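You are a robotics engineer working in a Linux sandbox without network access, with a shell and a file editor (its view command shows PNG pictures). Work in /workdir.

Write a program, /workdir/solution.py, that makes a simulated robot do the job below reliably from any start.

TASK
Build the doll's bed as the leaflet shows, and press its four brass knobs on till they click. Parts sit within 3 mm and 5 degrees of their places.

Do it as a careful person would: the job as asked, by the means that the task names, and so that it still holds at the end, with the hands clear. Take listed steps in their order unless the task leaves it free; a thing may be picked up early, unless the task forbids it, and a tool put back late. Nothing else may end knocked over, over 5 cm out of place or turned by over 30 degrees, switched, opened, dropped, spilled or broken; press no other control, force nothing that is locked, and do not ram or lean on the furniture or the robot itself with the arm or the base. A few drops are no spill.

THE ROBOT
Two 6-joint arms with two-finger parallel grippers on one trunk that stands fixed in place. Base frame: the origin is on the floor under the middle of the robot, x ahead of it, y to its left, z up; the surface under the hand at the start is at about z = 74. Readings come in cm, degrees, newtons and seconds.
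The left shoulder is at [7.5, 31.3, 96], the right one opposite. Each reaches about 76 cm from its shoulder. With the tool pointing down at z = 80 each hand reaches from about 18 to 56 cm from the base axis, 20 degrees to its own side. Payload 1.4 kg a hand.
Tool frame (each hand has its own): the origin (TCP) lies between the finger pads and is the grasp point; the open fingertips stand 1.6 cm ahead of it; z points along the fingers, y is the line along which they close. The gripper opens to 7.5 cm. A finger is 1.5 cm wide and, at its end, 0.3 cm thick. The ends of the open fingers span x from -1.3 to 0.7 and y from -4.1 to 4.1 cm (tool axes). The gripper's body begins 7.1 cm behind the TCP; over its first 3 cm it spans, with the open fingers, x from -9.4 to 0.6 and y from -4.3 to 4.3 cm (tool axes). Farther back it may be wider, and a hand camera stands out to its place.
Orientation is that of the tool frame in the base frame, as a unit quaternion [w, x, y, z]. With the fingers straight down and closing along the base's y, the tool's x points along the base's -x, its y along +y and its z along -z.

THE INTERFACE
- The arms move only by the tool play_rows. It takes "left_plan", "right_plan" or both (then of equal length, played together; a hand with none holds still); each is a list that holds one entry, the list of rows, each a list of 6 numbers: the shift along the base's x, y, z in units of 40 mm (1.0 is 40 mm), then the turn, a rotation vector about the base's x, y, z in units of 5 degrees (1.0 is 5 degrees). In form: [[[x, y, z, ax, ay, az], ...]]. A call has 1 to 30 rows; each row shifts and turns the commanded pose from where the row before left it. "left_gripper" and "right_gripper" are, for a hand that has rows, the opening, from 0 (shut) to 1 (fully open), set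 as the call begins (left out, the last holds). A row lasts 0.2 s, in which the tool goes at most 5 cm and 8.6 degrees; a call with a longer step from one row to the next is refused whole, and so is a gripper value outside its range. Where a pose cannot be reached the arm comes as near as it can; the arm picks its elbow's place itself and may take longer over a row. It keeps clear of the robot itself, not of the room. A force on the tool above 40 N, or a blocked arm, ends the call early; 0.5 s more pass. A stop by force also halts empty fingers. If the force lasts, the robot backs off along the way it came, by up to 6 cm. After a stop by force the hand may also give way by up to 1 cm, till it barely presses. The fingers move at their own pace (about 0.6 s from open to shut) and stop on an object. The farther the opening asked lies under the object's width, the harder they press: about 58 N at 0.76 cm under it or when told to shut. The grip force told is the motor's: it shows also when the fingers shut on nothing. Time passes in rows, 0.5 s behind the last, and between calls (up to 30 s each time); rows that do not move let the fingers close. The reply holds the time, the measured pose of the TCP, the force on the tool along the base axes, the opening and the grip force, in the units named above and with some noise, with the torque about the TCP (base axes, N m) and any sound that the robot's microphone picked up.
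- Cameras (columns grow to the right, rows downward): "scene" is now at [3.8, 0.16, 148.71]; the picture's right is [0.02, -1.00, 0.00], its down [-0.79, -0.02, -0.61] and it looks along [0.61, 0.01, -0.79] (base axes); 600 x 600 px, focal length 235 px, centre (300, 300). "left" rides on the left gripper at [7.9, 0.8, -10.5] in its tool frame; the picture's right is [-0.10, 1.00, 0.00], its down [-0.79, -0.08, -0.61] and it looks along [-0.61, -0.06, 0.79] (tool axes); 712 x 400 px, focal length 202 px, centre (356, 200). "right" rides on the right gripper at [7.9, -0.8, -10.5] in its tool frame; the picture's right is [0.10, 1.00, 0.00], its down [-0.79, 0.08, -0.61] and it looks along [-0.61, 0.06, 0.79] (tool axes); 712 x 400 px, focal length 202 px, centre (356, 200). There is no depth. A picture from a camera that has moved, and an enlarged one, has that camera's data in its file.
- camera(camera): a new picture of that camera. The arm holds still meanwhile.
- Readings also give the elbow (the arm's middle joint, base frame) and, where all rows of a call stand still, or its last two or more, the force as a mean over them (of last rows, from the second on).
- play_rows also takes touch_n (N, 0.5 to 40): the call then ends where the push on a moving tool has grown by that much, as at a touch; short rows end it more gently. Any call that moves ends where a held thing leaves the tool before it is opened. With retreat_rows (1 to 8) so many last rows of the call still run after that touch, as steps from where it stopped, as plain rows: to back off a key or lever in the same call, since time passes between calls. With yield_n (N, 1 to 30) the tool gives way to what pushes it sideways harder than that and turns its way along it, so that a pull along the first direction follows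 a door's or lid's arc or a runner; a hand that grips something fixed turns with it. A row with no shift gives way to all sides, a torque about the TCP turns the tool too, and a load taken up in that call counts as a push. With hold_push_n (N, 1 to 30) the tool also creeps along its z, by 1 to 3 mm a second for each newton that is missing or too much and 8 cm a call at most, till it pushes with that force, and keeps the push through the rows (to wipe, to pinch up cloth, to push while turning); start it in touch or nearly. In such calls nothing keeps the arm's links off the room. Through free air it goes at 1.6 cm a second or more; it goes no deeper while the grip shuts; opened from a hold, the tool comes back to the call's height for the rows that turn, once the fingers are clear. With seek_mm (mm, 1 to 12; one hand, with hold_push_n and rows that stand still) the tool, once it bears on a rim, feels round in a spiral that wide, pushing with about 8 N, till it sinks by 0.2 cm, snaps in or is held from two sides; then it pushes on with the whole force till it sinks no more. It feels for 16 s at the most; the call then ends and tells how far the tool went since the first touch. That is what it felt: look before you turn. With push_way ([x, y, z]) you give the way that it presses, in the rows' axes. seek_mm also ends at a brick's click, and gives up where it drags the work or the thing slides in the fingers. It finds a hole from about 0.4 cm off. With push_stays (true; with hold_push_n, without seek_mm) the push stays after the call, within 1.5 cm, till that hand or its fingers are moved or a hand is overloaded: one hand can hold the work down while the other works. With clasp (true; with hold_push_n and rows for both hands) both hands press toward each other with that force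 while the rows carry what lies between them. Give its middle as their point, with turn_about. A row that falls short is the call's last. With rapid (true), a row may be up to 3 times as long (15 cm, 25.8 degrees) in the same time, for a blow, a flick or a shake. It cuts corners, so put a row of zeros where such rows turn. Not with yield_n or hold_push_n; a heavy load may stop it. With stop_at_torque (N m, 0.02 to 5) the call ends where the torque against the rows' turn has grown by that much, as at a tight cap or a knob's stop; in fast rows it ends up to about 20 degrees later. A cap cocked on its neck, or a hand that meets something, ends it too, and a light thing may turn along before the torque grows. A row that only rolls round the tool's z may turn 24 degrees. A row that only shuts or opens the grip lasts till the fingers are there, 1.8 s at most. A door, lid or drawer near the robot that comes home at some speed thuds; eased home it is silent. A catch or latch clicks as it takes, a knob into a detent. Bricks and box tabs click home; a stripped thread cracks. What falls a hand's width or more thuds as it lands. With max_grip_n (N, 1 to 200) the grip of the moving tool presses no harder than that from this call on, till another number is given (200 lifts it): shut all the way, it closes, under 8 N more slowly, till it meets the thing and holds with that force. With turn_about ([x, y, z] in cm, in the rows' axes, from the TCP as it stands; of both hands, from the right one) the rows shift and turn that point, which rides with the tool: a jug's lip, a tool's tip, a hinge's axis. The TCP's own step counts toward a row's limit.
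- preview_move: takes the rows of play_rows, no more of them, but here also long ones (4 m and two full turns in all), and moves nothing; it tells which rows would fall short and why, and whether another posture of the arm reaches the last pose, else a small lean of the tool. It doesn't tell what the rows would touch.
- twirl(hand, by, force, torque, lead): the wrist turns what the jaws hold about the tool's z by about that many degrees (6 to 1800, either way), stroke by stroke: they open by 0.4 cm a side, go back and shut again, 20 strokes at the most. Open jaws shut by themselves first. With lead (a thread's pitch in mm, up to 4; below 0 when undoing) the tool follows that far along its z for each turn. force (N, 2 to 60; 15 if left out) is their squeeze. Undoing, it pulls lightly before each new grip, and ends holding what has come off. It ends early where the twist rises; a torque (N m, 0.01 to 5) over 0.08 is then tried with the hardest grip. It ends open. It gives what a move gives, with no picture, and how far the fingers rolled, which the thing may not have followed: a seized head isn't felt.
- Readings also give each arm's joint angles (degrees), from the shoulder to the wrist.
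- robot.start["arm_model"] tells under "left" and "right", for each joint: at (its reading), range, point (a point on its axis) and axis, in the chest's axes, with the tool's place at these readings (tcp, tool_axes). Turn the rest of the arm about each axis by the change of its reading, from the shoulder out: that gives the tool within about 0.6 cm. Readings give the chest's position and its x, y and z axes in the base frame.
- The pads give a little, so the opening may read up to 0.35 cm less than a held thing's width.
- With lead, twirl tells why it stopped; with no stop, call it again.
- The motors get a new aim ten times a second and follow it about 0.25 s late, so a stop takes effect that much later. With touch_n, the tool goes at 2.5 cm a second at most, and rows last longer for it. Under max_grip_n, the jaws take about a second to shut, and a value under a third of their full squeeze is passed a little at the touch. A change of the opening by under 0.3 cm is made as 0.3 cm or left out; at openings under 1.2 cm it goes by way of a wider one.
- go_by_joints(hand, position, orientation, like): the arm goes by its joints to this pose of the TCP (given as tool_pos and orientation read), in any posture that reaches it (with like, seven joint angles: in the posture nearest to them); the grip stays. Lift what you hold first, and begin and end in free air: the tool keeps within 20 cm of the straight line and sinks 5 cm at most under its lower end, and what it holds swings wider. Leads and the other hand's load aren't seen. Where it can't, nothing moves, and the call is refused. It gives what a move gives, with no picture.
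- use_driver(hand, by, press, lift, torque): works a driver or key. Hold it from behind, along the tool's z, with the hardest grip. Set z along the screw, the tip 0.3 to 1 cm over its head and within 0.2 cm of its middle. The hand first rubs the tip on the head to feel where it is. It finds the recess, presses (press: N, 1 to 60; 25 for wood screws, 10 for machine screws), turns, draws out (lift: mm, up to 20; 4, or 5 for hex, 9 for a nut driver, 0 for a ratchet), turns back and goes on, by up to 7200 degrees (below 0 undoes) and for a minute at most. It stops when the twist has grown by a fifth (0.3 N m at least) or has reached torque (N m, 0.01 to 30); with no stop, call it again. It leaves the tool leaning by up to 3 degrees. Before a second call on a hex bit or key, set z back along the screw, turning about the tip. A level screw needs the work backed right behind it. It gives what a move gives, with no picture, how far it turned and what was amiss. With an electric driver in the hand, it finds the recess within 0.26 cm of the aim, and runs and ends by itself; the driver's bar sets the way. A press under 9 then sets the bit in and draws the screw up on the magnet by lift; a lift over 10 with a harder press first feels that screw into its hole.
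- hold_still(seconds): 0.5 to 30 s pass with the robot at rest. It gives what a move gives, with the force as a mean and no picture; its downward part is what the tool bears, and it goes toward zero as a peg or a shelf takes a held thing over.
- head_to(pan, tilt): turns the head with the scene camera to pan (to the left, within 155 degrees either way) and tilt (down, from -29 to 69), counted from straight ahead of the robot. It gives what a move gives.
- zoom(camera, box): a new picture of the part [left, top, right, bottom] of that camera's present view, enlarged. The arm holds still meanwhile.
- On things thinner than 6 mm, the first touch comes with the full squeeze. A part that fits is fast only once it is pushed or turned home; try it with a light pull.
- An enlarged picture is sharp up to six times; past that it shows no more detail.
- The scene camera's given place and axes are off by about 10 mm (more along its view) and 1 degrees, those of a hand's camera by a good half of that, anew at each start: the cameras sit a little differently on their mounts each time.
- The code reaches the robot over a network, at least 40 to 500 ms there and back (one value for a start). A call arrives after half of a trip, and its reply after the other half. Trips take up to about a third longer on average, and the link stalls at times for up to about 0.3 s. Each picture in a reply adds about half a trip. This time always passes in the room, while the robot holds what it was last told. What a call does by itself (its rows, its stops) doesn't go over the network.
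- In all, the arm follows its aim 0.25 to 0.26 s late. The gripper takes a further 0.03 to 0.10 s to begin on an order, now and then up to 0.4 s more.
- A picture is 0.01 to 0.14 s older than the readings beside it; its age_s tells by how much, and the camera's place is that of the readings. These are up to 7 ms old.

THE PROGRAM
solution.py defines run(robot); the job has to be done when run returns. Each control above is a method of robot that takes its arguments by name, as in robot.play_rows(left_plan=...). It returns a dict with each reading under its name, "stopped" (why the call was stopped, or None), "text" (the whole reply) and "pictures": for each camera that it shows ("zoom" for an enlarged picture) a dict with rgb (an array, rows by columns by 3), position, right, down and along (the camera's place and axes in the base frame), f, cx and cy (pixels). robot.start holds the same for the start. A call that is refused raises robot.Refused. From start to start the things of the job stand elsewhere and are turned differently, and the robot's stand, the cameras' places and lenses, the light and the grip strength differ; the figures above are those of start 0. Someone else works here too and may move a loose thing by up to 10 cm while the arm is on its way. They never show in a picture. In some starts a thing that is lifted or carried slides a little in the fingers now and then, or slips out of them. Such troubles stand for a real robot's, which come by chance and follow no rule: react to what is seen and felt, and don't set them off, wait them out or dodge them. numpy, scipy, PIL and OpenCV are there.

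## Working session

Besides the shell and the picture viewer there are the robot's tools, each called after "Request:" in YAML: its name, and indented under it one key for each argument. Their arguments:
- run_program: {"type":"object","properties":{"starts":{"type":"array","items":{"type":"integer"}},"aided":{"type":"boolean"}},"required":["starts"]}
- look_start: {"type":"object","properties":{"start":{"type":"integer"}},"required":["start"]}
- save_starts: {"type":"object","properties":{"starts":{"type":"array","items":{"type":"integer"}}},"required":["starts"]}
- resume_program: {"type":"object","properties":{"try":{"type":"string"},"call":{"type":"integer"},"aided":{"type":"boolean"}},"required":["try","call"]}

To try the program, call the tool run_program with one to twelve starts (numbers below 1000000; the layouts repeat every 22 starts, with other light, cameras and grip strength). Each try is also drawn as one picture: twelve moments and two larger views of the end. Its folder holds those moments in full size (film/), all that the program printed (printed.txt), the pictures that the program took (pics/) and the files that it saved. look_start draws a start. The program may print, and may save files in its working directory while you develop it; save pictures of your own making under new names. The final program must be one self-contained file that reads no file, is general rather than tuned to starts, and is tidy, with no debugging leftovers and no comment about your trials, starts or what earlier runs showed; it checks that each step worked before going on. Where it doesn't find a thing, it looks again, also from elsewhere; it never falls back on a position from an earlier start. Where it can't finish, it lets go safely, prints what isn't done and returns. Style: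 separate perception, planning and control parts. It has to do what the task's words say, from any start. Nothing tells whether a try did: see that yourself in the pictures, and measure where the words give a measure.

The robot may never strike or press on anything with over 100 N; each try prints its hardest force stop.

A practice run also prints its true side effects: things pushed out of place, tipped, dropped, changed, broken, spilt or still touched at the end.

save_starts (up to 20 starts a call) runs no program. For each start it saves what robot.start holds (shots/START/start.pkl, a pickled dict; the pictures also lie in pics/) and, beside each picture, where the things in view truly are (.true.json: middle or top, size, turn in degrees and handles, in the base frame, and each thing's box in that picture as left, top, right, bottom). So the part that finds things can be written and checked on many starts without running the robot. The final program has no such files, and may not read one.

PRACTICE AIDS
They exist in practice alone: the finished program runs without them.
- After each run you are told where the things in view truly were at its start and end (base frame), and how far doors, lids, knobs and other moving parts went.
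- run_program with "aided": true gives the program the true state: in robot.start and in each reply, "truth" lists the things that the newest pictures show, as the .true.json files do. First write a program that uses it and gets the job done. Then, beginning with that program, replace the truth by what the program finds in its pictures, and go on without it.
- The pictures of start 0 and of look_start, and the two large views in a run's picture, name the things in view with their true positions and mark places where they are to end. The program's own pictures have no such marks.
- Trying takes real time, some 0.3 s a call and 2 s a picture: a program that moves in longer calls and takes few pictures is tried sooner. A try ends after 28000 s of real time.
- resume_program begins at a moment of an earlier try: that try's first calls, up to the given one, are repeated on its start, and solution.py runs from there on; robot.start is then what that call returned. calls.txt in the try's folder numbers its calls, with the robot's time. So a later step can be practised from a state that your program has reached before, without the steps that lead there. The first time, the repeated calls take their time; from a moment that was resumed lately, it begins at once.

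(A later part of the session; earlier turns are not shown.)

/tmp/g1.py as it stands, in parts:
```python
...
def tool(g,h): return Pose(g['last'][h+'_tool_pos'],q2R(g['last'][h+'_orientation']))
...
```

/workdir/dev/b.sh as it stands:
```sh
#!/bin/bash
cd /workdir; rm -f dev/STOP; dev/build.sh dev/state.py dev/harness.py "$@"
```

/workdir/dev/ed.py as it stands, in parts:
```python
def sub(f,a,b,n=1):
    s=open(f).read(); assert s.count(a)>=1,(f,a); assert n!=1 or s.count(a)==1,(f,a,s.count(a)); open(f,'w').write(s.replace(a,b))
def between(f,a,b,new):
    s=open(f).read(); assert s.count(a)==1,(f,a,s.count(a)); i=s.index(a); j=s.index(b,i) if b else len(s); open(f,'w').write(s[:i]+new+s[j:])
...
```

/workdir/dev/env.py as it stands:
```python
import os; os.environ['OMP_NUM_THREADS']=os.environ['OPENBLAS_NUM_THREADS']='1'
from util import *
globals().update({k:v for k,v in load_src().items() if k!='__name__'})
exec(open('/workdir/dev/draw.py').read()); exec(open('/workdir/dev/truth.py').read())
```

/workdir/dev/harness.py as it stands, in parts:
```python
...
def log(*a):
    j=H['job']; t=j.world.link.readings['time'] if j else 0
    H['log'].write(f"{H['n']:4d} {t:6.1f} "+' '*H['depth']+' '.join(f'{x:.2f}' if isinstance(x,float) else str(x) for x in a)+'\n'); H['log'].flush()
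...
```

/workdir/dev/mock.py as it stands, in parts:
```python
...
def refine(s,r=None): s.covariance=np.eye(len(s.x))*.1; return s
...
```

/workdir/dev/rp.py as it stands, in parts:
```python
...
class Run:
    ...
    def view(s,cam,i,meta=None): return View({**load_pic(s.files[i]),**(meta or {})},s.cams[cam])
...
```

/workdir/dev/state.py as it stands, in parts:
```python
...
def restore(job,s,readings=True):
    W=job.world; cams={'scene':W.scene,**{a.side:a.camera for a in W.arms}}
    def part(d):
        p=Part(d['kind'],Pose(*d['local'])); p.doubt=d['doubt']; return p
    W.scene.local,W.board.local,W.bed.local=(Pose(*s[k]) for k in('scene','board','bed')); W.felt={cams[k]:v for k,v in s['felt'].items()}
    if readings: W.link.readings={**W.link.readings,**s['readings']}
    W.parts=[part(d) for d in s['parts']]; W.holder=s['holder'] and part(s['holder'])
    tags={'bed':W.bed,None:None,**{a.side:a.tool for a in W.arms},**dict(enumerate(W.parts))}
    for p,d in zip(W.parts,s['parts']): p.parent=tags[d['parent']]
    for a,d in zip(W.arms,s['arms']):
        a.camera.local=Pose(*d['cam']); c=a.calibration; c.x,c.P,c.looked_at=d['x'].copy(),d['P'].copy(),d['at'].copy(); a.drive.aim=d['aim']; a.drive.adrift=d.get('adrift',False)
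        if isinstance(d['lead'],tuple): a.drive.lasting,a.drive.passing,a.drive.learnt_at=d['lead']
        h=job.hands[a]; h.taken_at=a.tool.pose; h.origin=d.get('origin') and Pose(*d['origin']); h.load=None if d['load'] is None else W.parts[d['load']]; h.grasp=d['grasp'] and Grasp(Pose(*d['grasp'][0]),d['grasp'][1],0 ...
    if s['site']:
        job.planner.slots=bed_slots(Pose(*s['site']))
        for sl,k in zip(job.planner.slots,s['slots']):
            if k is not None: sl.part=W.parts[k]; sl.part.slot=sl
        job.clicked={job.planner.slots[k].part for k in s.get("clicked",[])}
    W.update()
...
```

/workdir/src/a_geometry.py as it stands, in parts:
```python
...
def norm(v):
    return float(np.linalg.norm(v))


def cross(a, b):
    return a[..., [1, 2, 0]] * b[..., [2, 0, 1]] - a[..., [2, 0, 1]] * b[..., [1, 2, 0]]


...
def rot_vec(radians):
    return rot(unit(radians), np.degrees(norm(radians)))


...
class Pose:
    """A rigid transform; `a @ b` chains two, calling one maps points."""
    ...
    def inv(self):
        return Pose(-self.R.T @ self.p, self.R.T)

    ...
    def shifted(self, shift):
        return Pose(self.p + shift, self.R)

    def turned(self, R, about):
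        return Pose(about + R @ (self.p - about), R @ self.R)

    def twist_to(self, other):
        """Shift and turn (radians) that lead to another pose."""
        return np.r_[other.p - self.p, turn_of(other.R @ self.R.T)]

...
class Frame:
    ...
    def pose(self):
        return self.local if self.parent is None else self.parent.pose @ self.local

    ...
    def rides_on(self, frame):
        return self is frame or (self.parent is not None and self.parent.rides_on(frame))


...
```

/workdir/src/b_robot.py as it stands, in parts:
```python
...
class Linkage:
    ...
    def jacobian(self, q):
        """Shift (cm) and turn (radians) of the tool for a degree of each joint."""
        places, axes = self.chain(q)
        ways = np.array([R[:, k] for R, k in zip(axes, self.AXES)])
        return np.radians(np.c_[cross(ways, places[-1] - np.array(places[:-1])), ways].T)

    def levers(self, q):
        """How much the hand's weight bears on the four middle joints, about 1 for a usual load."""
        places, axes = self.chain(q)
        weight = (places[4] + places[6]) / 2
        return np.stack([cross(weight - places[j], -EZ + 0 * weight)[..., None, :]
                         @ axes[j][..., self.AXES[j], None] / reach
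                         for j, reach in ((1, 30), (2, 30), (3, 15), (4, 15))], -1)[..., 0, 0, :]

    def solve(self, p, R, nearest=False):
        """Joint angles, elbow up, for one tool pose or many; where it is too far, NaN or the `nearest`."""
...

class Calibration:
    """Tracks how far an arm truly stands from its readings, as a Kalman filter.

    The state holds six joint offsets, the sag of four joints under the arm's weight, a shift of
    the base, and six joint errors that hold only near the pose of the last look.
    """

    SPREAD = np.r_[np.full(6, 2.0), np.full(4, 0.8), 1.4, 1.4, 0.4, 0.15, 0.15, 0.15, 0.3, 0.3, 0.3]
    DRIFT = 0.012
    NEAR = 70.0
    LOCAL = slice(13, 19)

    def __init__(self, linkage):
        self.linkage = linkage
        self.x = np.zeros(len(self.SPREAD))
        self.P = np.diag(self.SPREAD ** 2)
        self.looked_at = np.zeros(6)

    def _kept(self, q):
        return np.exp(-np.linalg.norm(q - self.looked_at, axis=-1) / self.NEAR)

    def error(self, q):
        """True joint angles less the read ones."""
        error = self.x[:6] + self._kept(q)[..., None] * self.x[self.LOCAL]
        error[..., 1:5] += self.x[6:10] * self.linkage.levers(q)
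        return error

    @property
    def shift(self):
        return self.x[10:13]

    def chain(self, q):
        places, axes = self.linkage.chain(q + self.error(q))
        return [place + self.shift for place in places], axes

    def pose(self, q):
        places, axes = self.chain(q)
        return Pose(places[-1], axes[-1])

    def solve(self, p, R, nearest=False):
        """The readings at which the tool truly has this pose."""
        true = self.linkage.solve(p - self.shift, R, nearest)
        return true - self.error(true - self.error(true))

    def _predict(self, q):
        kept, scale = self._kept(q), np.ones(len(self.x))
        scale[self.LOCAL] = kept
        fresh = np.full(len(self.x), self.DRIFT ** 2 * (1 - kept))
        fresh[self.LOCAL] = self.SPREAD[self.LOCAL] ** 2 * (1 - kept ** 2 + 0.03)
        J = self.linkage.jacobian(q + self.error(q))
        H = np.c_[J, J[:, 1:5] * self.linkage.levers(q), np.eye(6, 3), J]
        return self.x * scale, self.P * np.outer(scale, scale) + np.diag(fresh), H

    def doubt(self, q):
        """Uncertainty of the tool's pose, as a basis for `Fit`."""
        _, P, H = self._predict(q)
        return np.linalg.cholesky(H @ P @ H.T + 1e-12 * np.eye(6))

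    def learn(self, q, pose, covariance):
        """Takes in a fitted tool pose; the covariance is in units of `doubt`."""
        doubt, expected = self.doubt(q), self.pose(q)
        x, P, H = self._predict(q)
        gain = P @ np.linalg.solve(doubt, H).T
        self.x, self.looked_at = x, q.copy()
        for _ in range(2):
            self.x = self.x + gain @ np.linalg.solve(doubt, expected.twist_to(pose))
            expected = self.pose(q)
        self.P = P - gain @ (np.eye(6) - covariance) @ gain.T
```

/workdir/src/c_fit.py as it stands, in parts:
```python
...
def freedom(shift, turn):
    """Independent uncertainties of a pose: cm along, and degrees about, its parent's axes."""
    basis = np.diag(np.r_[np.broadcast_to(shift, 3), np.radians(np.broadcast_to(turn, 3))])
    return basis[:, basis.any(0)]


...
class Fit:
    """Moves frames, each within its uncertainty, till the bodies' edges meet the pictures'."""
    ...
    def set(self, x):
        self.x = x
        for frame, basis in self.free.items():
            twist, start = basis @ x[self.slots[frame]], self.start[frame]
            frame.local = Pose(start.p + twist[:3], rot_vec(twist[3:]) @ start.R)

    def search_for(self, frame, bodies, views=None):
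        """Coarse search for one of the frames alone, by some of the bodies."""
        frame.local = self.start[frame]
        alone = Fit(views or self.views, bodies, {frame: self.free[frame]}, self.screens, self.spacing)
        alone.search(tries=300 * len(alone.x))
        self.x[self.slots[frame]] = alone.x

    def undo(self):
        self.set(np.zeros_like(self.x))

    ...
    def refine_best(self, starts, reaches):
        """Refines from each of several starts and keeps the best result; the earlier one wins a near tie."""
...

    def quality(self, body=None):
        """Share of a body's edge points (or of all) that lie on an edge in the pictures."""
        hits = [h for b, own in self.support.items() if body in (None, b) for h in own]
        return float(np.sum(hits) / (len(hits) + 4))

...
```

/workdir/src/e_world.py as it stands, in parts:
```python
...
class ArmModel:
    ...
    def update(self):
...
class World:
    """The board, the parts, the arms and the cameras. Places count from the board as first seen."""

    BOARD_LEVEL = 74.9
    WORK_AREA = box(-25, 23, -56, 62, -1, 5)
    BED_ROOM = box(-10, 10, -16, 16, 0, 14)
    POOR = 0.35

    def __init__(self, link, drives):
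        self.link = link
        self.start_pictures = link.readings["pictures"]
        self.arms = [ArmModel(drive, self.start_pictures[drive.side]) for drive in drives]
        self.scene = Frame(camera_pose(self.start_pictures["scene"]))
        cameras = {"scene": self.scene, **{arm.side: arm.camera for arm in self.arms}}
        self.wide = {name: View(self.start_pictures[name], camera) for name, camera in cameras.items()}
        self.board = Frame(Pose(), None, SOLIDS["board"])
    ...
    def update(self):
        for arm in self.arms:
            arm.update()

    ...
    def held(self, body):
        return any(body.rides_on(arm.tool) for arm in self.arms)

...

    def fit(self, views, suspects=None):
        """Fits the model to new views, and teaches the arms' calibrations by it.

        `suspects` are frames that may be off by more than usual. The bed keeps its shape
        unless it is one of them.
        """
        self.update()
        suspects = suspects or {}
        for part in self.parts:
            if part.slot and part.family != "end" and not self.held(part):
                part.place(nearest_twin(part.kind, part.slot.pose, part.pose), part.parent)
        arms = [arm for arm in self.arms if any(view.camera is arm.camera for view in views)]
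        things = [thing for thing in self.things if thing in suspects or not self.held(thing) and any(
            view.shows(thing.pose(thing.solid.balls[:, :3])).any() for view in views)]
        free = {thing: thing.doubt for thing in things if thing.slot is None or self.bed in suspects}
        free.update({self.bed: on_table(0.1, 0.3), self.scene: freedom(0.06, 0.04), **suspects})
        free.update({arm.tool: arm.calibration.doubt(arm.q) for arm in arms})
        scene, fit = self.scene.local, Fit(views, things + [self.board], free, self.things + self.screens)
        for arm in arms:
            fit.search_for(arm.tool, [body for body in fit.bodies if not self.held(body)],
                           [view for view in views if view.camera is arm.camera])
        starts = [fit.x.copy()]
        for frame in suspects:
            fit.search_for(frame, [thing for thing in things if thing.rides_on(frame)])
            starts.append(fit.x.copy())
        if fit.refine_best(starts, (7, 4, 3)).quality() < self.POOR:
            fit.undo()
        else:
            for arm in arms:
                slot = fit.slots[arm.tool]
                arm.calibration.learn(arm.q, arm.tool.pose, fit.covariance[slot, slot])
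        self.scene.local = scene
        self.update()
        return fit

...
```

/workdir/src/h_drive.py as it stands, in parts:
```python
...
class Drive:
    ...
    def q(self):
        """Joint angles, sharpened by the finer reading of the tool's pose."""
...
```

```bash
cd /workdir && grep -n "calibration\.\(error\|shift\|chain\|x\|P\)\b" src/*.py dev/mock.py dev/dry.py dev/mix.py | cut -c1-200; cat > /tmp/t77.py <<'E'
import sys; sys.path.insert(0,'/workdir/dev')
from rp import *
data={}
for name in sys.argv[2:]:
    r=Run(name); W=r.W; last={}
    for k,f in r.fits.items():
        for side in ('left','right'):
            if not any(v[0]==side for v in f['views']): continue
            restore(r.job,f['after']); a=[a for a in W.arms if a.side==side][0]
            if side in last and np.abs(last[side]-a.q).max()<6: continue
            last[side]=a.q.copy()
            V=[r.view(*v) for v in f['views'] if v[0]==side and v[1] is not None][:1]
            if not V: continue
            things=[t for t in W.things if not W.held(t)]
            D=freedom(0.5,1.5); free={t:t.doubt for t in things if t.slot is None}; free[a.tool]=D
            F=Fit(V,things+[W.board],free,W.things+W.screens).refine((7,4,3)); sl=F.slots[a.tool]
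            data.setdefault((name,side),[]).append(dict(k=k,q=a.q.copy(),p=a.tool.pose.p,R=a.tool.pose.R,C=D@F.covariance[sl,sl]@D.T,quality=F.quality(),load=r.job.hands[a].load is not None))
    print(name,flush=True)
pickle.dump(data,open(sys.argv[1],'wb'))
E
(python /tmp/t77.py /tmp/m1.pkl 027_start{20,21,49,52,60,63} > /tmp/o1.txt 2>&1 &); time python /tmp/t77.py /tmp/m2.pkl 027_start{66,67,68,69,72,79}; sleep 10; cat /tmp/o1.txt; sed -n 1,110p src/a_geometry.py
```

```text
src/e_world.py:24:        places, axes = self.calibration.chain(self.q)
src/g_plan.py:81:        places, axes = arm.calibration.chain(q)
src/g_plan.py:424:                places = arm.calibration.chain(qs)[0][-1]
src/i_hand.py:98:        J = self.arm.linkage.jacobian(self.arm.q + self.arm.calibration.error(self.arm.q))
027_start66
027_start67
027_start68
027_start69
027_start72
027_start79
027_start20
027_start21
027_start49
027_start52
027_start60
027_start63
"""Builds the doll's bed: two ends, two rails, five slats, two heart panels, four knobs.

Lengths are in cm and angles in degrees unless a name says otherwise.
Sections: geometry, models, perception, planning, control, the job.
"""
import collections
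import contextlib
import itertools

import cv2
import numpy as np
from scipy import ndimage, optimize, sparse
from scipy.spatial import ConvexHull
from scipy.spatial.transform import Rotation

cv2.setNumThreads(1)

# ======================================================================================
# Geometry
# ======================================================================================

EX, EY, EZ = np.eye(3)


def unit(v):
    v = np.asarray(v, float)
    return v / np.maximum(np.linalg.norm(v, axis=-1, keepdims=True), 1e-12)


def norm(v):
    return float(np.linalg.norm(v))


def cross(a, b):
    return a[..., [1, 2, 0]] * b[..., [2, 0, 1]] - a[..., [2, 0, 1]] * b[..., [1, 2, 0]]


def rot(axis, degrees):
    """Rotation matrix about a unit axis."""
    x, y, z = axis
    c, s = np.cos(np.radians(degrees)), np.sin(np.radians(degrees))
    k = 1 - c
    return np.array([[c + x * x * k, x * y * k - z * s, x * z * k + y * s],
                     [y * x * k + z * s, c + y * y * k, y * z * k - x * s],
                     [z * x * k - y * s, z * y * k + x * s, c + z * z * k]])


def rot_vec(radians):
    return rot(unit(radians), np.degrees(norm(radians)))


def swing(a, b):
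    """The least rotation that takes one unit vector to another."""
    axis = cross(a, b)
    return rot(unit(axis), np.degrees(np.arctan2(norm(axis), a @ b)))


def turn_of(matrix):
    """Rotation vector (radians) of a rotation matrix."""
    return Rotation.from_matrix(matrix).as_rotvec()


def first(pair):
    return pair[0]


def wrap(degrees, period=360.0):
    return (degrees + period / 2) % period - period / 2


class Pose:
    """A rigid transform; `a @ b` chains two, calling one maps points."""

    def __init__(self, p=(0, 0, 0), R=None):
        self.p = np.array(p, float)
        self.R = np.eye(3) if R is None else np.array(R, float)

    def __matmul__(self, other):
        return Pose(self.p + self.R @ other.p, self.R @ other.R)

    def __call__(self, points):
        return np.asarray(points, float) @ self.R.T + self.p

    @property
    def inv(self):
        return Pose(-self.R.T @ self.p, self.R.T)

    @property
    def yaw(self):
        return float(np.degrees(np.arctan2(self.R[1, 0], self.R[0, 0])))

    @property
    def tilt(self):
        return float(np.degrees(np.arccos(np.clip(self.R[2, 2], -1, 1))))

    def shifted(self, shift):
        return Pose(self.p + shift, self.R)

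    def turned(self, R, about):
        return Pose(about + R @ (self.p - about), R @ self.R)

    def twist_to(self, other):
        """Shift and turn (radians) that lead to another pose."""
        return np.r_[other.p - self.p, turn_of(other.R @ self.R.T)]

    def gap_to(self, other):
        """Distance and angle to another pose."""
        twist = self.twist_to(other)
        return norm(twist[:3]), float(np.degrees(norm(twist[3:])))

real	1m12.491s
user	1m9.157s
sys	0m0.517s
```

```bash
cd /workdir && cat > /tmp/t78.py <<'E'
import sys; sys.path.insert(0,'/workdir/dev')
from rp import *
np.set_printoptions(precision=2,suppress=True,linewidth=200)
data={**pickle.load(open('/tmp/m1.pkl','rb')),**pickle.load(open('/tmp/m2.pkl','rb'))}
r=Run('027_start72'); LK={a.side:a.linkage for a in r.W.arms}
# groups: name, size
G=[('off',6),('sag',4),('shift',3),('local',6),('btilt',2),('ttilt',2),('tshift',3),('gain',6),('play',4),('lpos',3)]
sl={}; n=0
for g,k in G: sl[g]=slice(n,n+k); n+=k
def pose(L,q,x):
    e=x[sl['off']]+x[sl['local']]+x[sl['gain']]*(q-(0,30,90,50,0,0))/60; lev=L.levers(q); e[1:5]+=x[sl['sag']]*lev+x[sl['play']]*np.tanh(lev/0.05)
    P=L.pose(q+e); Rb=rot_vec(np.radians(np.r_[x[sl['btilt']],0]))
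    P=P.turned(Rb,L.base).shifted(x[sl['shift']]+x[sl['lpos']]); return P@Pose(x[sl['tshift']],rot_vec(np.radians(np.r_[x[sl['ttilt']],0]))),e
# linearise once per sequence about a good batch solution
def Hmat(L,q,x):
    P,e=pose(L,q,x); J=L.jacobian(q+e); lev=L.levers(q)
    return P,np.c_[J,J[:,1:5]*lev,np.eye(6,3),J,np.radians(np.c_[cross(np.eye(3)[:2],P.p-L.base),np.eye(3)[:2]].T),np.radians(np.r_[np.zeros((3,2)),P.R[:,:2]]),np.r_[P.R,np.zeros((3,3))],J*(q-(0,30,90,50,0,0))/60,J[:,1:5]*np.tanh(lev/0.05),np.eye(6,3)]
seqs=[]
for (name,side),M in data.items():
    L=LK[side]; M=[m for m in M if m['quality']>0.62]; x=np.zeros(n); use=np.r_[0:6,10:13]
    for _ in range(3):
        A=[];b=[]
        for m in M:
            P,Hh=Hmat(L,m['q'],x); w=np.r_[1,1,1,30,30,30]; A.append(Hh[:,use]*w[:,None]); b.append(P.twist_to(Pose(m['p'],m['R']))*w)
        A=np.vstack(A); x[use]+=np.linalg.solve(A.T@A+0.01*np.eye(9),A.T@np.concatenate(b)-0.01*x[use])
    S=[]
    for m in M:
        P,Hh=Hmat(L,m['q'],x); S.append((m['q'],Hh,P.twist_to(Pose(m['p'],m['R']))+Hh@x,m['C'],m['k']))
    seqs.append((name+side[0],S))
def run_filter(p,detail=False):
    sp=np.zeros(n)
    for g,_ in G: sp[sl[g]]=p.get(g,0)
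    loc=np.zeros(n,bool); loc[sl['local']]=True; loc[sl['lpos']]=True
    ll=[];inn=[]
    for nm,S in seqs:
        x=np.zeros(n); P=np.diag(sp**2); at=np.zeros(6)
        for i,(q,Hh,y,C,k) in enumerate(S):
            kept=np.exp(-norm(q-at)/p['near']); at=q; sc=np.where(loc,kept,1)
            fresh=np.where(loc,sp**2*(1-kept**2+0.03),p['drift']**2*(1-kept)*(sp>0)); x=x*sc; P=P*np.outer(sc,sc)+np.diag(fresh)
            Sg=Hh@P@Hh.T+C*p['cm']; e=y-Hh@x; Si=np.linalg.inv(Sg); m2=e@Si@e
            ll.append(0.5*np.linalg.slogdet(Sg)[1]+(8+6)/2*np.log(1+m2/8))
            if i>3: inn.append((norm(e[:3]),np.degrees(norm(e[3:])),np.sqrt(m2)))
            K=P@Hh.T@Si; x=x+K@e; P=P-K@Hh@P
        if detail: print(nm,*[f'{g}{x[sl[g]]}' for g in ('sag','btilt','ttilt','tshift','gain') if np.any(sp[sl[g]])])
    inn=np.array(inn)
    return np.mean(ll),f'{np.mean(ll):.2f} pos {np.percentile(inn[:,0],[50,90,99])} ang {np.percentile(inn[:,1],[50,90,99])} mah {np.percentile(inn[:,2],[50,90,99])}'
old=dict(off=2,sag=.8,shift=[1.4,1.4,.4],local=[.15,.15,.15,.3,.3,.3],near=70,drift=.012,cm=1)
if __name__=='__main__':
    print('old',run_filter(old)[1])
    for add in(dict(btilt=1),dict(ttilt=1),dict(tshift=.3),dict(gain=.5),dict(play=.2),dict(btilt=1,ttilt=1),dict(btilt=1,ttilt=1,tshift=.3),dict(btilt=1,ttilt=1,tshift=.3,gain=.5),dict(btilt=1,ttilt=1,tshift=.3,play=.2),dict(btilt=1,ttilt=1,tshift=.3,lpos=.05),dict(btilt=1,ttilt=1,tshift=.3,cm=2)):
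        print(add,run_filter({**old,**add})[1])
    run_filter({**old,**dict(btilt=1,ttilt=1,tshift=.3,gain=.5)},True)
E
python /tmp/t78.py
```

```text
old -16.49 pos [0.21 0.48 1.03] ang [0.45 1.16 2.13] mah [ 3.25  6.18 10.56]
{'btilt': 1} -17.18 pos [0.18 0.43 1.02] ang [0.36 0.95 1.92] mah [2.94 5.84 9.75]
{'ttilt': 1} -17.49 pos [0.2  0.46 1.05] ang [0.37 0.88 1.53] mah [ 2.82  5.2  10.14]
{'tshift': 0.3} -17.32 pos [0.2  0.47 0.88] ang [0.44 1.16 2.13] mah [2.82 5.22 9.03]
{'gain': 0.5} -16.70 pos [0.21 0.49 1.02] ang [0.45 1.11 2.22] mah [3.12 5.79 9.33]
{'play': 0.2} -16.49 pos [0.21 0.49 1.05] ang [0.45 1.18 2.29] mah [ 3.25  6.13 10.48]
{'btilt': 1, 'ttilt': 1} -18.21 pos [0.17 0.39 0.98] ang [0.27 0.66 1.32] mah [2.43 4.77 9.18]
{'btilt': 1, 'ttilt': 1, 'tshift': 0.3} -18.59 pos [0.15 0.34 0.81] ang [0.26 0.61 1.29] mah [2.18 4.18 7.37]
{'btilt': 1, 'ttilt': 1, 'tshift': 0.3, 'gain': 0.5} -18.56 pos [0.15 0.34 0.78] ang [0.28 0.66 1.3 ] mah [2.14 4.06 7.65]
{'btilt': 1, 'ttilt': 1, 'tshift': 0.3, 'play': 0.2} -18.57 pos [0.15 0.33 0.81] ang [0.27 0.61 1.3 ] mah [2.18 4.16 7.39]
{'btilt': 1, 'ttilt': 1, 'tshift': 0.3, 'lpos': 0.05} -18.84 pos [0.15 0.33 0.8 ] ang [0.26 0.61 1.22] mah [1.9  3.71 6.6 ]
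{'btilt': 1, 'ttilt': 1, 'tshift': 0.3, 'cm': 2} -18.89 pos [0.15 0.33 0.82] ang [0.26 0.61 1.26] mah [1.97 3.62 6.07]
027_start20l sag[ 0.29 -0.13  0.59 -0.94] btilt[-0.21 -0.59] ttilt[-0.16 -0.24] tshift[ 0.2   0.08 -0.28] gain[ 0.1   0.33  0.24 -0.02 -0.35  0.15]
027_start20r sag[ 0.21  0.18  0.56 -0.25] btilt[-0.16 -0.83] ttilt[-0.32 -0.87] tshift[ 0.02 -0.03 -0.19] gain[-0.01  0.55  0.32  0.33 -0.2   0.03]
027_start21l sag[0.04 0.78 0.6  0.04] btilt[-0.02 -1.36] ttilt[-0.14  0.07] tshift[ 0.08  0.14 -0.26] gain[ 0.14  0.4   0.34  0.24 -0.2   0.05]
027_start21r sag[0.35 0.18 0.83 0.4 ] btilt[ 0.06 -0.53] ttilt[-0.08  0.2 ] tshift[ 0.03 -0.   -0.27] gain[ 0.09  0.28  0.17  0.48 -0.03 -0.03]
027_start49l sag[ 0.01  0.17  0.45 -0.32] btilt[-0.03 -1.15] ttilt[-0.01 -0.1 ] tshift[ 0.    0.09 -0.18] gain[-0.13  0.21 -0.05  0.07 -0.72  0.04]
027_start49r sag[ 0.33  0.15  0.92 -0.19] btilt[ 0.01 -0.37] ttilt[-0.25 -0.18] tshift[ 0.02 -0.11 -0.29] gain[-0.07  0.36  0.29  0.43 -0.34  0.02]
027_start52l sag[ 0.77 -0.2   0.65 -0.16] btilt[-0.06 -1.44] ttilt[-0.09 -0.  ] tshift[ 0.05 -0.01 -0.06] gain[ 0.09 -0.05  0.39  0.31 -0.1  -0.01]
027_start52r sag[0.33 0.44 0.8  0.39] btilt[-0.09 -1.07] ttilt[ 0.43 -0.82] tshift[ 0.01 -0.1  -0.18] gain[-0.08  0.35  0.37  0.49 -0.15  0.02]
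027_start60l sag[-0.1   0.67  0.39 -0.02] btilt[-0.13 -0.6 ] ttilt[0.01 0.34] tshift[ 0.15 -0.02 -0.08] gain[-0.17  0.31  0.1   0.13 -0.01 -0.07]
027_start60r sag[ 0.74 -0.23  0.51  0.73] btilt[-0.03 -0.85] ttilt[ 0.64 -1.12] tshift[-0.01 -0.15 -0.55] gain[-0.15 -0.37  0.2   0.36  0.15  0.04]
027_start63l sag[-0.2  -0.21  0.96 -0.67] btilt[ 0.23 -1.  ] ttilt[-0.03  0.64] tshift[ 0.15  0.03 -0.15] gain[ 0.    0.61  0.6   0.72 -0.25 -0.08]
027_start63r sag[0.31 0.84 0.17 0.87] btilt[ 0.08 -0.78] ttilt[ 0.54 -0.33] tshift[-0.   -0.22 -0.46] gain[-0.26  0.19  0.17  0.34  0.17 -0.07]
027_start66l sag[ 1.   -0.61  0.57 -0.08] btilt[-0.18 -1.3 ] ttilt[0.26 0.21] tshift[ 0.12 -0.07 -0.09] gain[-0.1  -0.49  0.2   0.42 -0.29 -0.08]
027_start66r sag[0.36 0.6  0.71 0.32] btilt[ 0.03 -1.03] ttilt[-0.1  -0.18] tshift[ 0.05 -0.03 -0.16] gain[-0.04  0.39  0.24  0.39 -0.15  0.07]
027_start67l sag[ 0.59 -0.5   0.27 -1.21] btilt[-0.26 -1.5 ] ttilt[-0.06 -0.77] tshift[ 0.11  0.06 -0.3 ] gain[ 0.34  0.32  0.09 -0.   -0.11 -0.05]
027_start67r sag[0.42 0.32 0.25 0.24] btilt[ 0.05 -0.66] ttilt[ 0.   -0.49] tshift[ 0.01 -0.   -0.1 ] gain[-0.12  0.12  0.15  0.31 -0.17  0.04]
027_start68l sag[ 1.17 -1.28  0.8  -0.34] btilt[-0.26 -1.36] ttilt[0.39 0.25] tshift[ 0.21 -0.03 -0.48] gain[ 0.01 -0.23  0.17  0.19 -0.07 -0.13]
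027_start68r sag[0.07 0.21 0.84 0.09] btilt[-0.1  -0.16] ttilt[0.19 0.21] tshift[ 0.08  0.03 -0.08] gain[-0.13  0.31  0.19  0.34 -0.2   0.02]
027_start69l sag[ 0.71 -0.16  0.43 -0.31] btilt[ 0.01 -0.96] ttilt[-0.15 -0.09] tshift[ 0.09  0.18 -0.26] gain[ 0.   -0.07  0.13  0.12 -0.14 -0.11]
027_start69r sag[ 0.48 -0.04  0.38  0.16] btilt[-0.03 -0.75] ttilt[-0.24  0.03] tshift[ 0.05  0.01 -0.22] gain[-0.3   0.18  0.34  0.32 -0.33 -0.02]
027_start72l sag[ 0.56 -0.48  0.79  0.46] btilt[ 0.29 -0.9 ] ttilt[ 0.07 -0.76] tshift[ 0.03 -0.01 -0.15] gain[-0.13 -0.12  0.09  0.31 -0.44 -0.03]
027_start72r sag[0.27 0.71 0.17 0.52] btilt[-0.04 -0.96] ttilt[-0.06  0.34] tshift[ 0.09 -0.19 -0.06] gain[-0.2   0.53  0.93  0.64 -0.23 -0.04]
027_start79l sag[-0.14  1.   -0.4  -0.62] btilt[ 0.16 -1.33] ttilt[0.35 0.18] tshift[-0.06  0.02 -0.18] gain[-0.26  0.19  0.01  0.01 -0.71 -0.14]
027_start79r sag[ 0.24  0.52 -0.08  0.68] btilt[ 0.08 -0.84] ttilt[-0.01 -1.08] tshift[-0.03 -0.03 -0.31] gain[ 0.08  0.11 -0.02  0.02  0.03  0.02]
```

```bash
cd /workdir && cat > /tmp/t79.py <<'E'
import sys; sys.path.insert(0,'/tmp'); from t78 import *
p={**old,**dict(btilt=[.3,1],ttilt=.5,tshift=[.12,.12,.3],cm=2)}
p={k:np.array(v,float) for k,v in p.items()}; p['sag']=np.full(4,.8); best=run_filter(p); print(best[1])
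for it in range(2):
    for k in ('cm','near','drift','local','sag','ttilt','btilt','tshift'):
        for i in np.ndindex(p[k].shape):
            for f in (1.5,1/1.5):
                while True:
                    v=p[k].copy(); v[i]*=f; s=run_filter({**p,k:v})
                    if s[0]<best[0]-0.003: best=s; p[k]=v
                    else: break
    print(best[1],{k:v.round(3).tolist() for k,v in p.items()},flush=True)
for add in (dict(lpos=.03),dict(lpos=.06),dict(gain=.3),dict(play=.1)): print(add,run_filter({**p,**add})[1])
E
time python /tmp/t79.py; sed -n 60,110p src/g_plan.py; sed -n 415,430p src/g_plan.py
```

```text
-18.96 pos [0.15 0.32 0.82] ang [0.25 0.59 1.3 ] mah [1.96 3.61 6.08]
-20.04 pos [0.15 0.33 0.82] ang [0.26 0.58 1.25] mah [2.58 4.41 7.32] {'off': 2.0, 'sag': [0.533, 0.237, 0.533, 0.8], 'shift': [1.4, 1.4, 0.4], 'local': [0.225, 0.1, 0.1, 0.2, 0.133, 0.089], 'near': 797.344, 'drift': 0.041, 'cm': 6.75, 'btilt': [0.133, 1.0], 'ttilt': 0.5, 'tshift': [0.053, 0.053, 0.3]}
-20.09 pos [0.15 0.33 0.81] ang [0.25 0.58 1.27] mah [2.4  4.12 6.72] {'off': 2.0, 'sag': [0.533, 0.237, 0.533, 0.8], 'shift': [1.4, 1.4, 0.4], 'local': [0.225, 0.1, 0.067, 0.2, 0.089, 0.059], 'near': 797.344, 'drift': 0.041, 'cm': 10.125, 'btilt': [0.133, 1.0], 'ttilt': 0.5, 'tshift': [0.053, 0.053, 0.3]}
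{'lpos': 0.03} -20.10 pos [0.15 0.33 0.81] ang [0.26 0.58 1.27] mah [2.36 4.04 6.59]
{'lpos': 0.06} -20.10 pos [0.15 0.33 0.81] ang [0.26 0.57 1.26] mah [2.29 3.87 6.34]
{'gain': 0.3} -20.13 pos [0.15 0.33 0.75] ang [0.25 0.59 1.18] mah [2.29 3.89 6.65]
{'play': 0.1} -20.10 pos [0.15 0.33 0.8 ] ang [0.26 0.57 1.23] mah [2.35 4.02 6.69]
    def last_slot(self, kind):
        return [slot for slot in self.slots if slot.kind == kind][-1]

    def ghosts(self, slots):
        """The parts that the bed still lacks, as bodies in their places."""
        return [Frame(slot.pose, None, SOLIDS[slot.kind]) for slot in slots if slot.part is None]

    def _gaps(self, centres, radii, obstacles, floor):
        """Least distance of each set of balls from the obstacles and from what they stand on."""
        flat = centres.reshape(-1, 3)
        low, high = flat.min(0), flat.max(0)
        near = [body for body in obstacles if norm(np.clip(middle := body.pose(body.solid.centre), low, high) - middle)
                < body.solid.radius + 10]
        gaps = box_gaps(centres, near)
        if floor:
            table = centres[..., 2] - self.world.board.pose.p[2] + BOARD_THICK
            gaps = np.minimum(gaps, np.minimum(table, box_gaps(centres, [self.world.board])) + 0.15)
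        return (gaps - radii).min(-1)

    def clearance(self, arm, q, opening, obstacles, load=None, floor=True):
        """Least gap of the arm at these readings; its bulkier parts count as larger than they are."""
        places, axes = arm.calibration.chain(q)
        hand = gripper_balls(opening)
        hand[:, 3] += 0.5 * (hand[:, 2] < -4.5)
        if load is not None:
            hand = np.vstack([hand, np.c_[load.local(load.solid.balls[:, :3]), load.solid.balls[:, 3]]])
        sets = [(places[-1], axes[-1], hand)] + [(places[k], axes[k], balls + (0, 0, 0, 1))
                                                 for k, balls in LINK_BALLS.items()]
        centres = np.concatenate([p[..., None, :] + balls[:, :3] @ np.swapaxes(R, -1, -2) for p, R, balls in sets], -2)
        return self._gaps(centres, np.concatenate([balls[:, 3] for *_, balls in sets]), obstacles, floor)

    def _strain(self, arm, q):
        room = np.minimum(q - arm.linkage.low - self.LOW_MARGIN, arm.linkage.high - self.HIGH_MARGIN - q)
        room = np.nan_to_num(room, nan=-1).min(-1)
        return np.where(room > 0, ramp(room, 14, 0), np.inf)

    def rate(self, arm, p, R, opening, width, rise, obstacles=None):
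        """Cost of coming down by `rise` to each tool pose and closing there; without obstacles, an estimate."""
        cost = np.full(p.shape[:-1], np.inf)
        corners = box(-0.5, 0.6, -opening / 2, opening / 2, TIP_Z, TIP_Z)[::2]
        corners = np.vstack([corners, box(-9.8, 0.6, -4.9, 4.9, -5.4, -5.4)[::2], (12, 0, -10.5)])
        lowest = p[..., 2] + (R[..., 2, :] @ corners.T).min(-1)
        pick = (lowest > floor_at(self.world.board, p[..., 0], p[..., 1]) - 0.9 * (obstacles is not None)) & (R[..., 2, 2] < 0.3)
        p, R = p[pick], R[pick]
        qs = [arm.calibration.solve(p + EZ * rise * share, R) for share in (0, 1)]
        own = np.maximum(*(self._strain(arm, q) for q in qs))
        own += ramp(np.linalg.norm(p - arm.linkage.base, axis=1), 40, 70) + np.nan_to_num(ramp(qs[0][:, 2], 50, 37))
        within = np.isfinite(own)
        if obstacles is not None and within.any():
            low, high = (q[within] for q in qs)
            gap = self.clearance(arm, np.array([low, (2 * low + high) / 3, high]), opening, obstacles).min(0)
            tipped = [nodes + [(nodes or [q])[0] - (0, angle, 0, 0, 0, 0)]
                      for nodes in [[]] + upward[:2] for angle in (12, 24, 36)]
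            outward = [[q + (angle * np.sign(arm.linkage.base[1]), 0, 0, 0, 0, 0)] for angle in (15, 30)]
            return [[q] + nodes for nodes in [[]] + upward + tipped + outward]

        def shortfall(a, b):
            key = a.tobytes() + b.tobytes()
            if key not in checked:
                qs = np.linspace(a, b, int(np.abs(b - a).max() / 2) + 2)
                places = arm.calibration.chain(qs)[0][-1]
                needed = np.min([gap - 0.15 + 0.25 * np.maximum(np.linalg.norm(places - tool.p, axis=1) - 4, 0)
                                 for gap, tool in zip(ends, tools)], 0)
                checked[key] = np.max(np.minimum(needed, self.TRANSIT_GAP)
                                      - self.clearance(arm, qs, opening, obstacles, load))
            return checked[key]

real	0m10.673s
user	0m10.519s
sys	0m0.124s
```

```bash
cd /workdir && cp -r src bak/src_0940 && cat > /tmp/e1.py <<'E'
import sys; sys.path.insert(0,'dev')
from ed import *
between(B,'class Calibration:',None,'''class Calibration:
    """Tracks how far an arm truly stands from its readings, as a Kalman filter.

    The state holds six joint offsets, the sag of four joints under the arm's weight, a shift of
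    the base, six joint errors that hold only near the pose of the last look, a tilt of the base,
    and a shift and a tilt of the tool on the wrist.
    """

    SPREAD = np.r_[np.full(6, 2.0), np.full(4, 0.7), 1.4, 1.4, 0.4, 0.2, 0.15, 0.15, 0.3, 0.3, 0.3,
                   0.3, 1.0, 0.1, 0.1, 0.3, 0.5, 0.5]
    DRIFT = 0.012
    NEAR = 70.0
    LOCAL = slice(13, 19)

    def __init__(self, linkage):
        self.linkage = linkage
        self.x = np.zeros(len(self.SPREAD))
        self.P = np.diag(self.SPREAD ** 2)
        self.looked_at = np.zeros(6)

    def _kept(self, q):
        return np.exp(-np.linalg.norm(q - self.looked_at, axis=-1) / self.NEAR)

    def error(self, q):
        """True joint angles less the read ones."""
        error = self.x[:6] + self._kept(q)[..., None] * self.x[self.LOCAL]
        error[..., 1:5] += self.x[6:10] * self.linkage.levers(q)
        return error

    def _mountings(self):
        """How the arm stands in the room, and how the tool sits on the arm."""
        base, tool = (rot_vec(np.radians([*tilt, 0])) for tilt in (self.x[19:21], self.x[24:26]))
        return Pose().turned(base, self.linkage.base).shifted(self.x[10:13]), Pose(self.x[21:24], tool)

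    def chain(self, q):
        places, axes = self.linkage.chain(q + self.error(q))
        base, tool = self._mountings()
        places[-1], axes[-1] = places[-1] + axes[-1] @ tool.p, axes[-1] @ tool.R
        return [base(place) for place in places], [base.R @ R for R in axes]

    def pose(self, q):
        places, axes = self.chain(q)
        return Pose(places[-1], axes[-1])

    def solve(self, p, R, nearest=False):
        """The readings at which the tool truly has this pose."""
        base, tool = (mounting.inv for mounting in self._mountings())
        true = self.linkage.solve(base(p + R @ tool.p), base.R @ R @ tool.R, nearest)
        return true - self.error(true - self.error(true))

    def _predict(self, q):
        kept, scale = self._kept(q), np.ones(len(self.x))
        scale[self.LOCAL] = kept
        fresh = np.full(len(self.x), self.DRIFT ** 2 * (1 - kept))
        fresh[self.LOCAL] = self.SPREAD[self.LOCAL] ** 2 * (1 - kept ** 2 + 0.03)
        J, tool, level = self.linkage.jacobian(q + self.error(q)), self.pose(q), np.eye(2, 3)
        base_tilt = np.radians(np.c_[cross(level, tool.p - self.linkage.base), level].T)
        on_wrist = np.kron(np.diag([1, np.radians(1)]), tool.R)[:, :5]
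        H = np.c_[J, J[:, 1:5] * self.linkage.levers(q), np.eye(6, 3), J, base_tilt, on_wrist]
        return self.x * scale, self.P * np.outer(scale, scale) + np.diag(fresh), H

    def doubt(self, q):
        """Uncertainty of the tool's pose, as a basis for `Fit`."""
        _, P, H = self._predict(q)
        return np.linalg.cholesky(H @ P @ H.T + 1e-12 * np.eye(6))

    def learn(self, q, pose, covariance):
        """Takes in a tool pose that was fitted within `doubt`, and the covariance that is left of it."""
        expected = self.pose(q)
        x, P, H = self._predict(q)
        before = H @ P @ H.T
        gain = np.linalg.solve(before, H @ P).T
        self.x, self.looked_at = x, q.copy()
        for _ in range(2):
            self.x = self.x + gain @ expected.twist_to(pose)
            expected = self.pose(q)
        self.P = P - gain @ (before - covariance) @ gain.T
''')
sub(F,'''    def quality(self, body=None):''','''    def spread(self, frame):
        """Covariance of a frame's fitted shift and turn."""
        return self.free[frame] @ self.covariance[self.slots[frame], self.slots[frame]] @ self.free[frame].T

    def quality(self, body=None):''')
between(W,'        free.update({arm.tool: arm.calibration.doubt(arm.q) for arm in arms})','        self.scene.local = scene','''        scene, fit = self.scene.local, self._overlay(views, things, free, arms, suspects)
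        if arms and fit.quality() < self.FAIR:
            found = fit.x
            fit.undo()
            wider = self._overlay(views, things, free, arms, suspects, leeway=3)
            if wider.quality() > max(fit.quality() + 0.08, 0.55):
                fit = wider
            else:
                fit.set(found)
        if fit.quality() < self.POOR:
            fit.undo()
        else:
            for arm in arms:
                arm.calibration.learn(arm.q, arm.tool.pose, fit.spread(arm.tool))
''')
sub(W,'''    def fit(self, views, suspects=None):''','''    def _overlay(self, views, things, free, arms, suspects, leeway=1):
        """Searches for each hand, then for each suspect, and refines all together."""
        free = {**free, **{arm.tool: arm.calibration.doubt(arm.q) * leeway for arm in arms}}
        fit = Fit(views, things + [self.board], free, self.things + self.screens)
        for arm in arms:
            fit.search_for(arm.tool, [body for body in fit.bodies if not self.held(body)],
                           [view for view in views if view.camera is arm.camera])
        starts = [fit.x.copy()]
        for frame in suspects:
            fit.search_for(frame, [thing for thing in things if thing.rides_on(frame)])
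            starts.append(fit.x.copy())
        return fit.refine_best(starts, (7, 4, 3))

    def fit(self, views, suspects=None):''')
sub(W,'    POOR = 0.35\n','    POOR, FAIR = 0.35, 0.68\n')
s=open('dev/state.py').read()
s=s.replace("c.x,c.P,c.looked_at=d['x'].copy(),d['P'].copy(),d['at'].copy();","n=len(d['x']); c.x=np.zeros(len(c.SPREAD)); c.P=np.diag(c.SPREAD**2)*.1; c.x[:n]=d['x']; c.P[:n,:n]=d['P']; c.looked_at=d['at'].copy();")
open('dev/state.py','w').write(s)
E
cat dev/ed.py; python /tmp/e1.py && sed -n '/def _overlay/,/def look/p' src/e_world.py; cat dev/env.py | head -30; cat dev/b.sh dev/build.sh
```

```text
def sub(f,a,b,n=1):
    s=open(f).read(); assert s.count(a)>=1,(f,a); assert n!=1 or s.count(a)==1,(f,a,s.count(a)); open(f,'w').write(s.replace(a,b))
def between(f,a,b,new):
    s=open(f).read(); assert s.count(a)==1,(f,a,s.count(a)); i=s.index(a); j=s.index(b,i) if b else len(s); open(f,'w').write(s[:i]+new+s[j:])
A,M,B,F,D,W,G,P,R,H,J=[f'/workdir/src/{n}.py' for n in 'a_geometry b_models b_robot c_fit d_find e_world f_grasps g_plan h_drive i_hand j_job'.split()]
    def _overlay(self, views, things, free, arms, suspects, leeway=1):
        """Searches for each hand, then for each suspect, and refines all together."""
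        free = {**free, **{arm.tool: arm.calibration.doubt(arm.q) * leeway for arm in arms}}
        fit = Fit(views, things + [self.board], free, self.things + self.screens)
        for arm in arms:
            fit.search_for(arm.tool, [body for body in fit.bodies if not self.held(body)],
                           [view for view in views if view.camera is arm.camera])
        starts = [fit.x.copy()]
        for frame in suspects:
            fit.search_for(frame, [thing for thing in things if thing.rides_on(frame)])
            starts.append(fit.x.copy())
        return fit.refine_best(starts, (7, 4, 3))

    def fit(self, views, suspects=None):
        """Fits the model to new views, and teaches the arms' calibrations by it.

        `suspects` are frames that may be off by more than usual. The bed keeps its shape
        unless it is one of them.
        """
        self.update()
        suspects = suspects or {}
        for part in self.parts:
            if part.slot and part.family != "end" and not self.held(part):
                part.place(nearest_twin(part.kind, part.slot.pose, part.pose), part.parent)
        arms = [arm for arm in self.arms if any(view.camera is arm.camera for view in views)]
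        things = [thing for thing in self.things if thing in suspects or not self.held(thing) and any(
            view.shows(thing.pose(thing.solid.balls[:, :3])).any() for view in views)]
        free = {thing: thing.doubt for thing in things if thing.slot is None or self.bed in suspects}
        free.update({self.bed: on_table(0.1, 0.3), self.scene: freedom(0.06, 0.04), **suspects})
        scene, fit = self.scene.local, self._overlay(views, things, free, arms, suspects)
        if arms and fit.quality() < self.FAIR:
            found = fit.x
            fit.undo()
            wider = self._overlay(views, things, free, arms, suspects, leeway=3)
            if wider.quality() > max(fit.quality() + 0.08, 0.55):
                fit = wider
            else:
                fit.set(found)
        if fit.quality() < self.POOR:
            fit.undo()
        else:
            for arm in arms:
                arm.calibration.learn(arm.q, arm.tool.pose, fit.spread(arm.tool))
        self.scene.local = scene
        self.update()
        return fit

    def look(self, arm, suspects=None):
import os; os.environ['OMP_NUM_THREADS']=os.environ['OPENBLAS_NUM_THREADS']='1'
from util import *
globals().update({k:v for k,v in load_src().items() if k!='__name__'})
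exec(open('/workdir/dev/draw.py').read()); exec(open('/workdir/dev/truth.py').read())
#!/bin/bash
cd /workdir; rm -f dev/STOP; dev/build.sh dev/state.py dev/harness.py "$@"
#!/bin/bash
# usage: build.sh [extra.py ...]  -> solution.py
cd /workdir; cat src/*.py "$@" > solution.py; python -c "import ast;ast.parse(open('solution.py').read())"; wc -l solution.py
```

```bash
cd /workdir && grep -n "SETBACK\|----\|FORGET\|CONFIRM\|found\|grip \|!!" runs/027_start72/log.txt | awk -F: '$1>800' | cut -c1-220 | head -70
```

```text
914: 833 1200.6    SETBACK the tall panel doesn't go in
915: 833 1200.6 ---- take_stock
961: 876 1254.6  SETBACK the tall panel doesn't go back in its holder
962: 876 1254.6 ---- take_stock
1007: 919 1303.0  SETBACK the tall panel doesn't go back in its holder
1008: 919 1303.0 ---- take_stock
1056: 964 1350.2  SETBACK the tall panel doesn't go back in its holder
1057: 964 1350.2 ---- take_stock
1099:1004 1392.5  SETBACK the tall panel doesn't go back in its holder
1100:1004 1392.5 ---- take_stock
1136:1039 1429.4  SETBACK the tall panel doesn't go back in its holder
1137:1039 1429.4 ---- take_stock
1253:1142 1539.1  grip 3.37 -> 3.42
1259:1149 1546.7   FORGET short panel (50.64,-30.90,75.50 y33.9 t0.0)
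1260:1149 1546.7   FORGET tall panel (47.77,-30.75,75.50 y0.3 t0.0)
1261:1149 1546.7  ---- fill tall panel
1264:1151 1552.7   found ['tall panel(49.46,-29.77,75.20 y29.3 t90.0)']
1265:1151 1552.7   SETBACK no tall panel was within reach
1266:1151 1552.7 ---- take_stock
1270:1156 1557.6   FORGET knob (36.03,-34.52,76.00 y5.2 t90.0)
1271:1156 1557.6   FORGET tall panel (49.90,-30.09,75.20 y33.2 t90.0)
1272:1156 1557.6   found ['knob(36.00,-35.44,76.00 y-26.2 t89.2)']
1273:1156 1557.6  ---- fill tall panel
1276:1158 1563.7   found ['tall panel(48.58,-29.71,75.20 y5.9 t90.0)']
1277:1158 1563.7   SETBACK no tall panel was within reach
```

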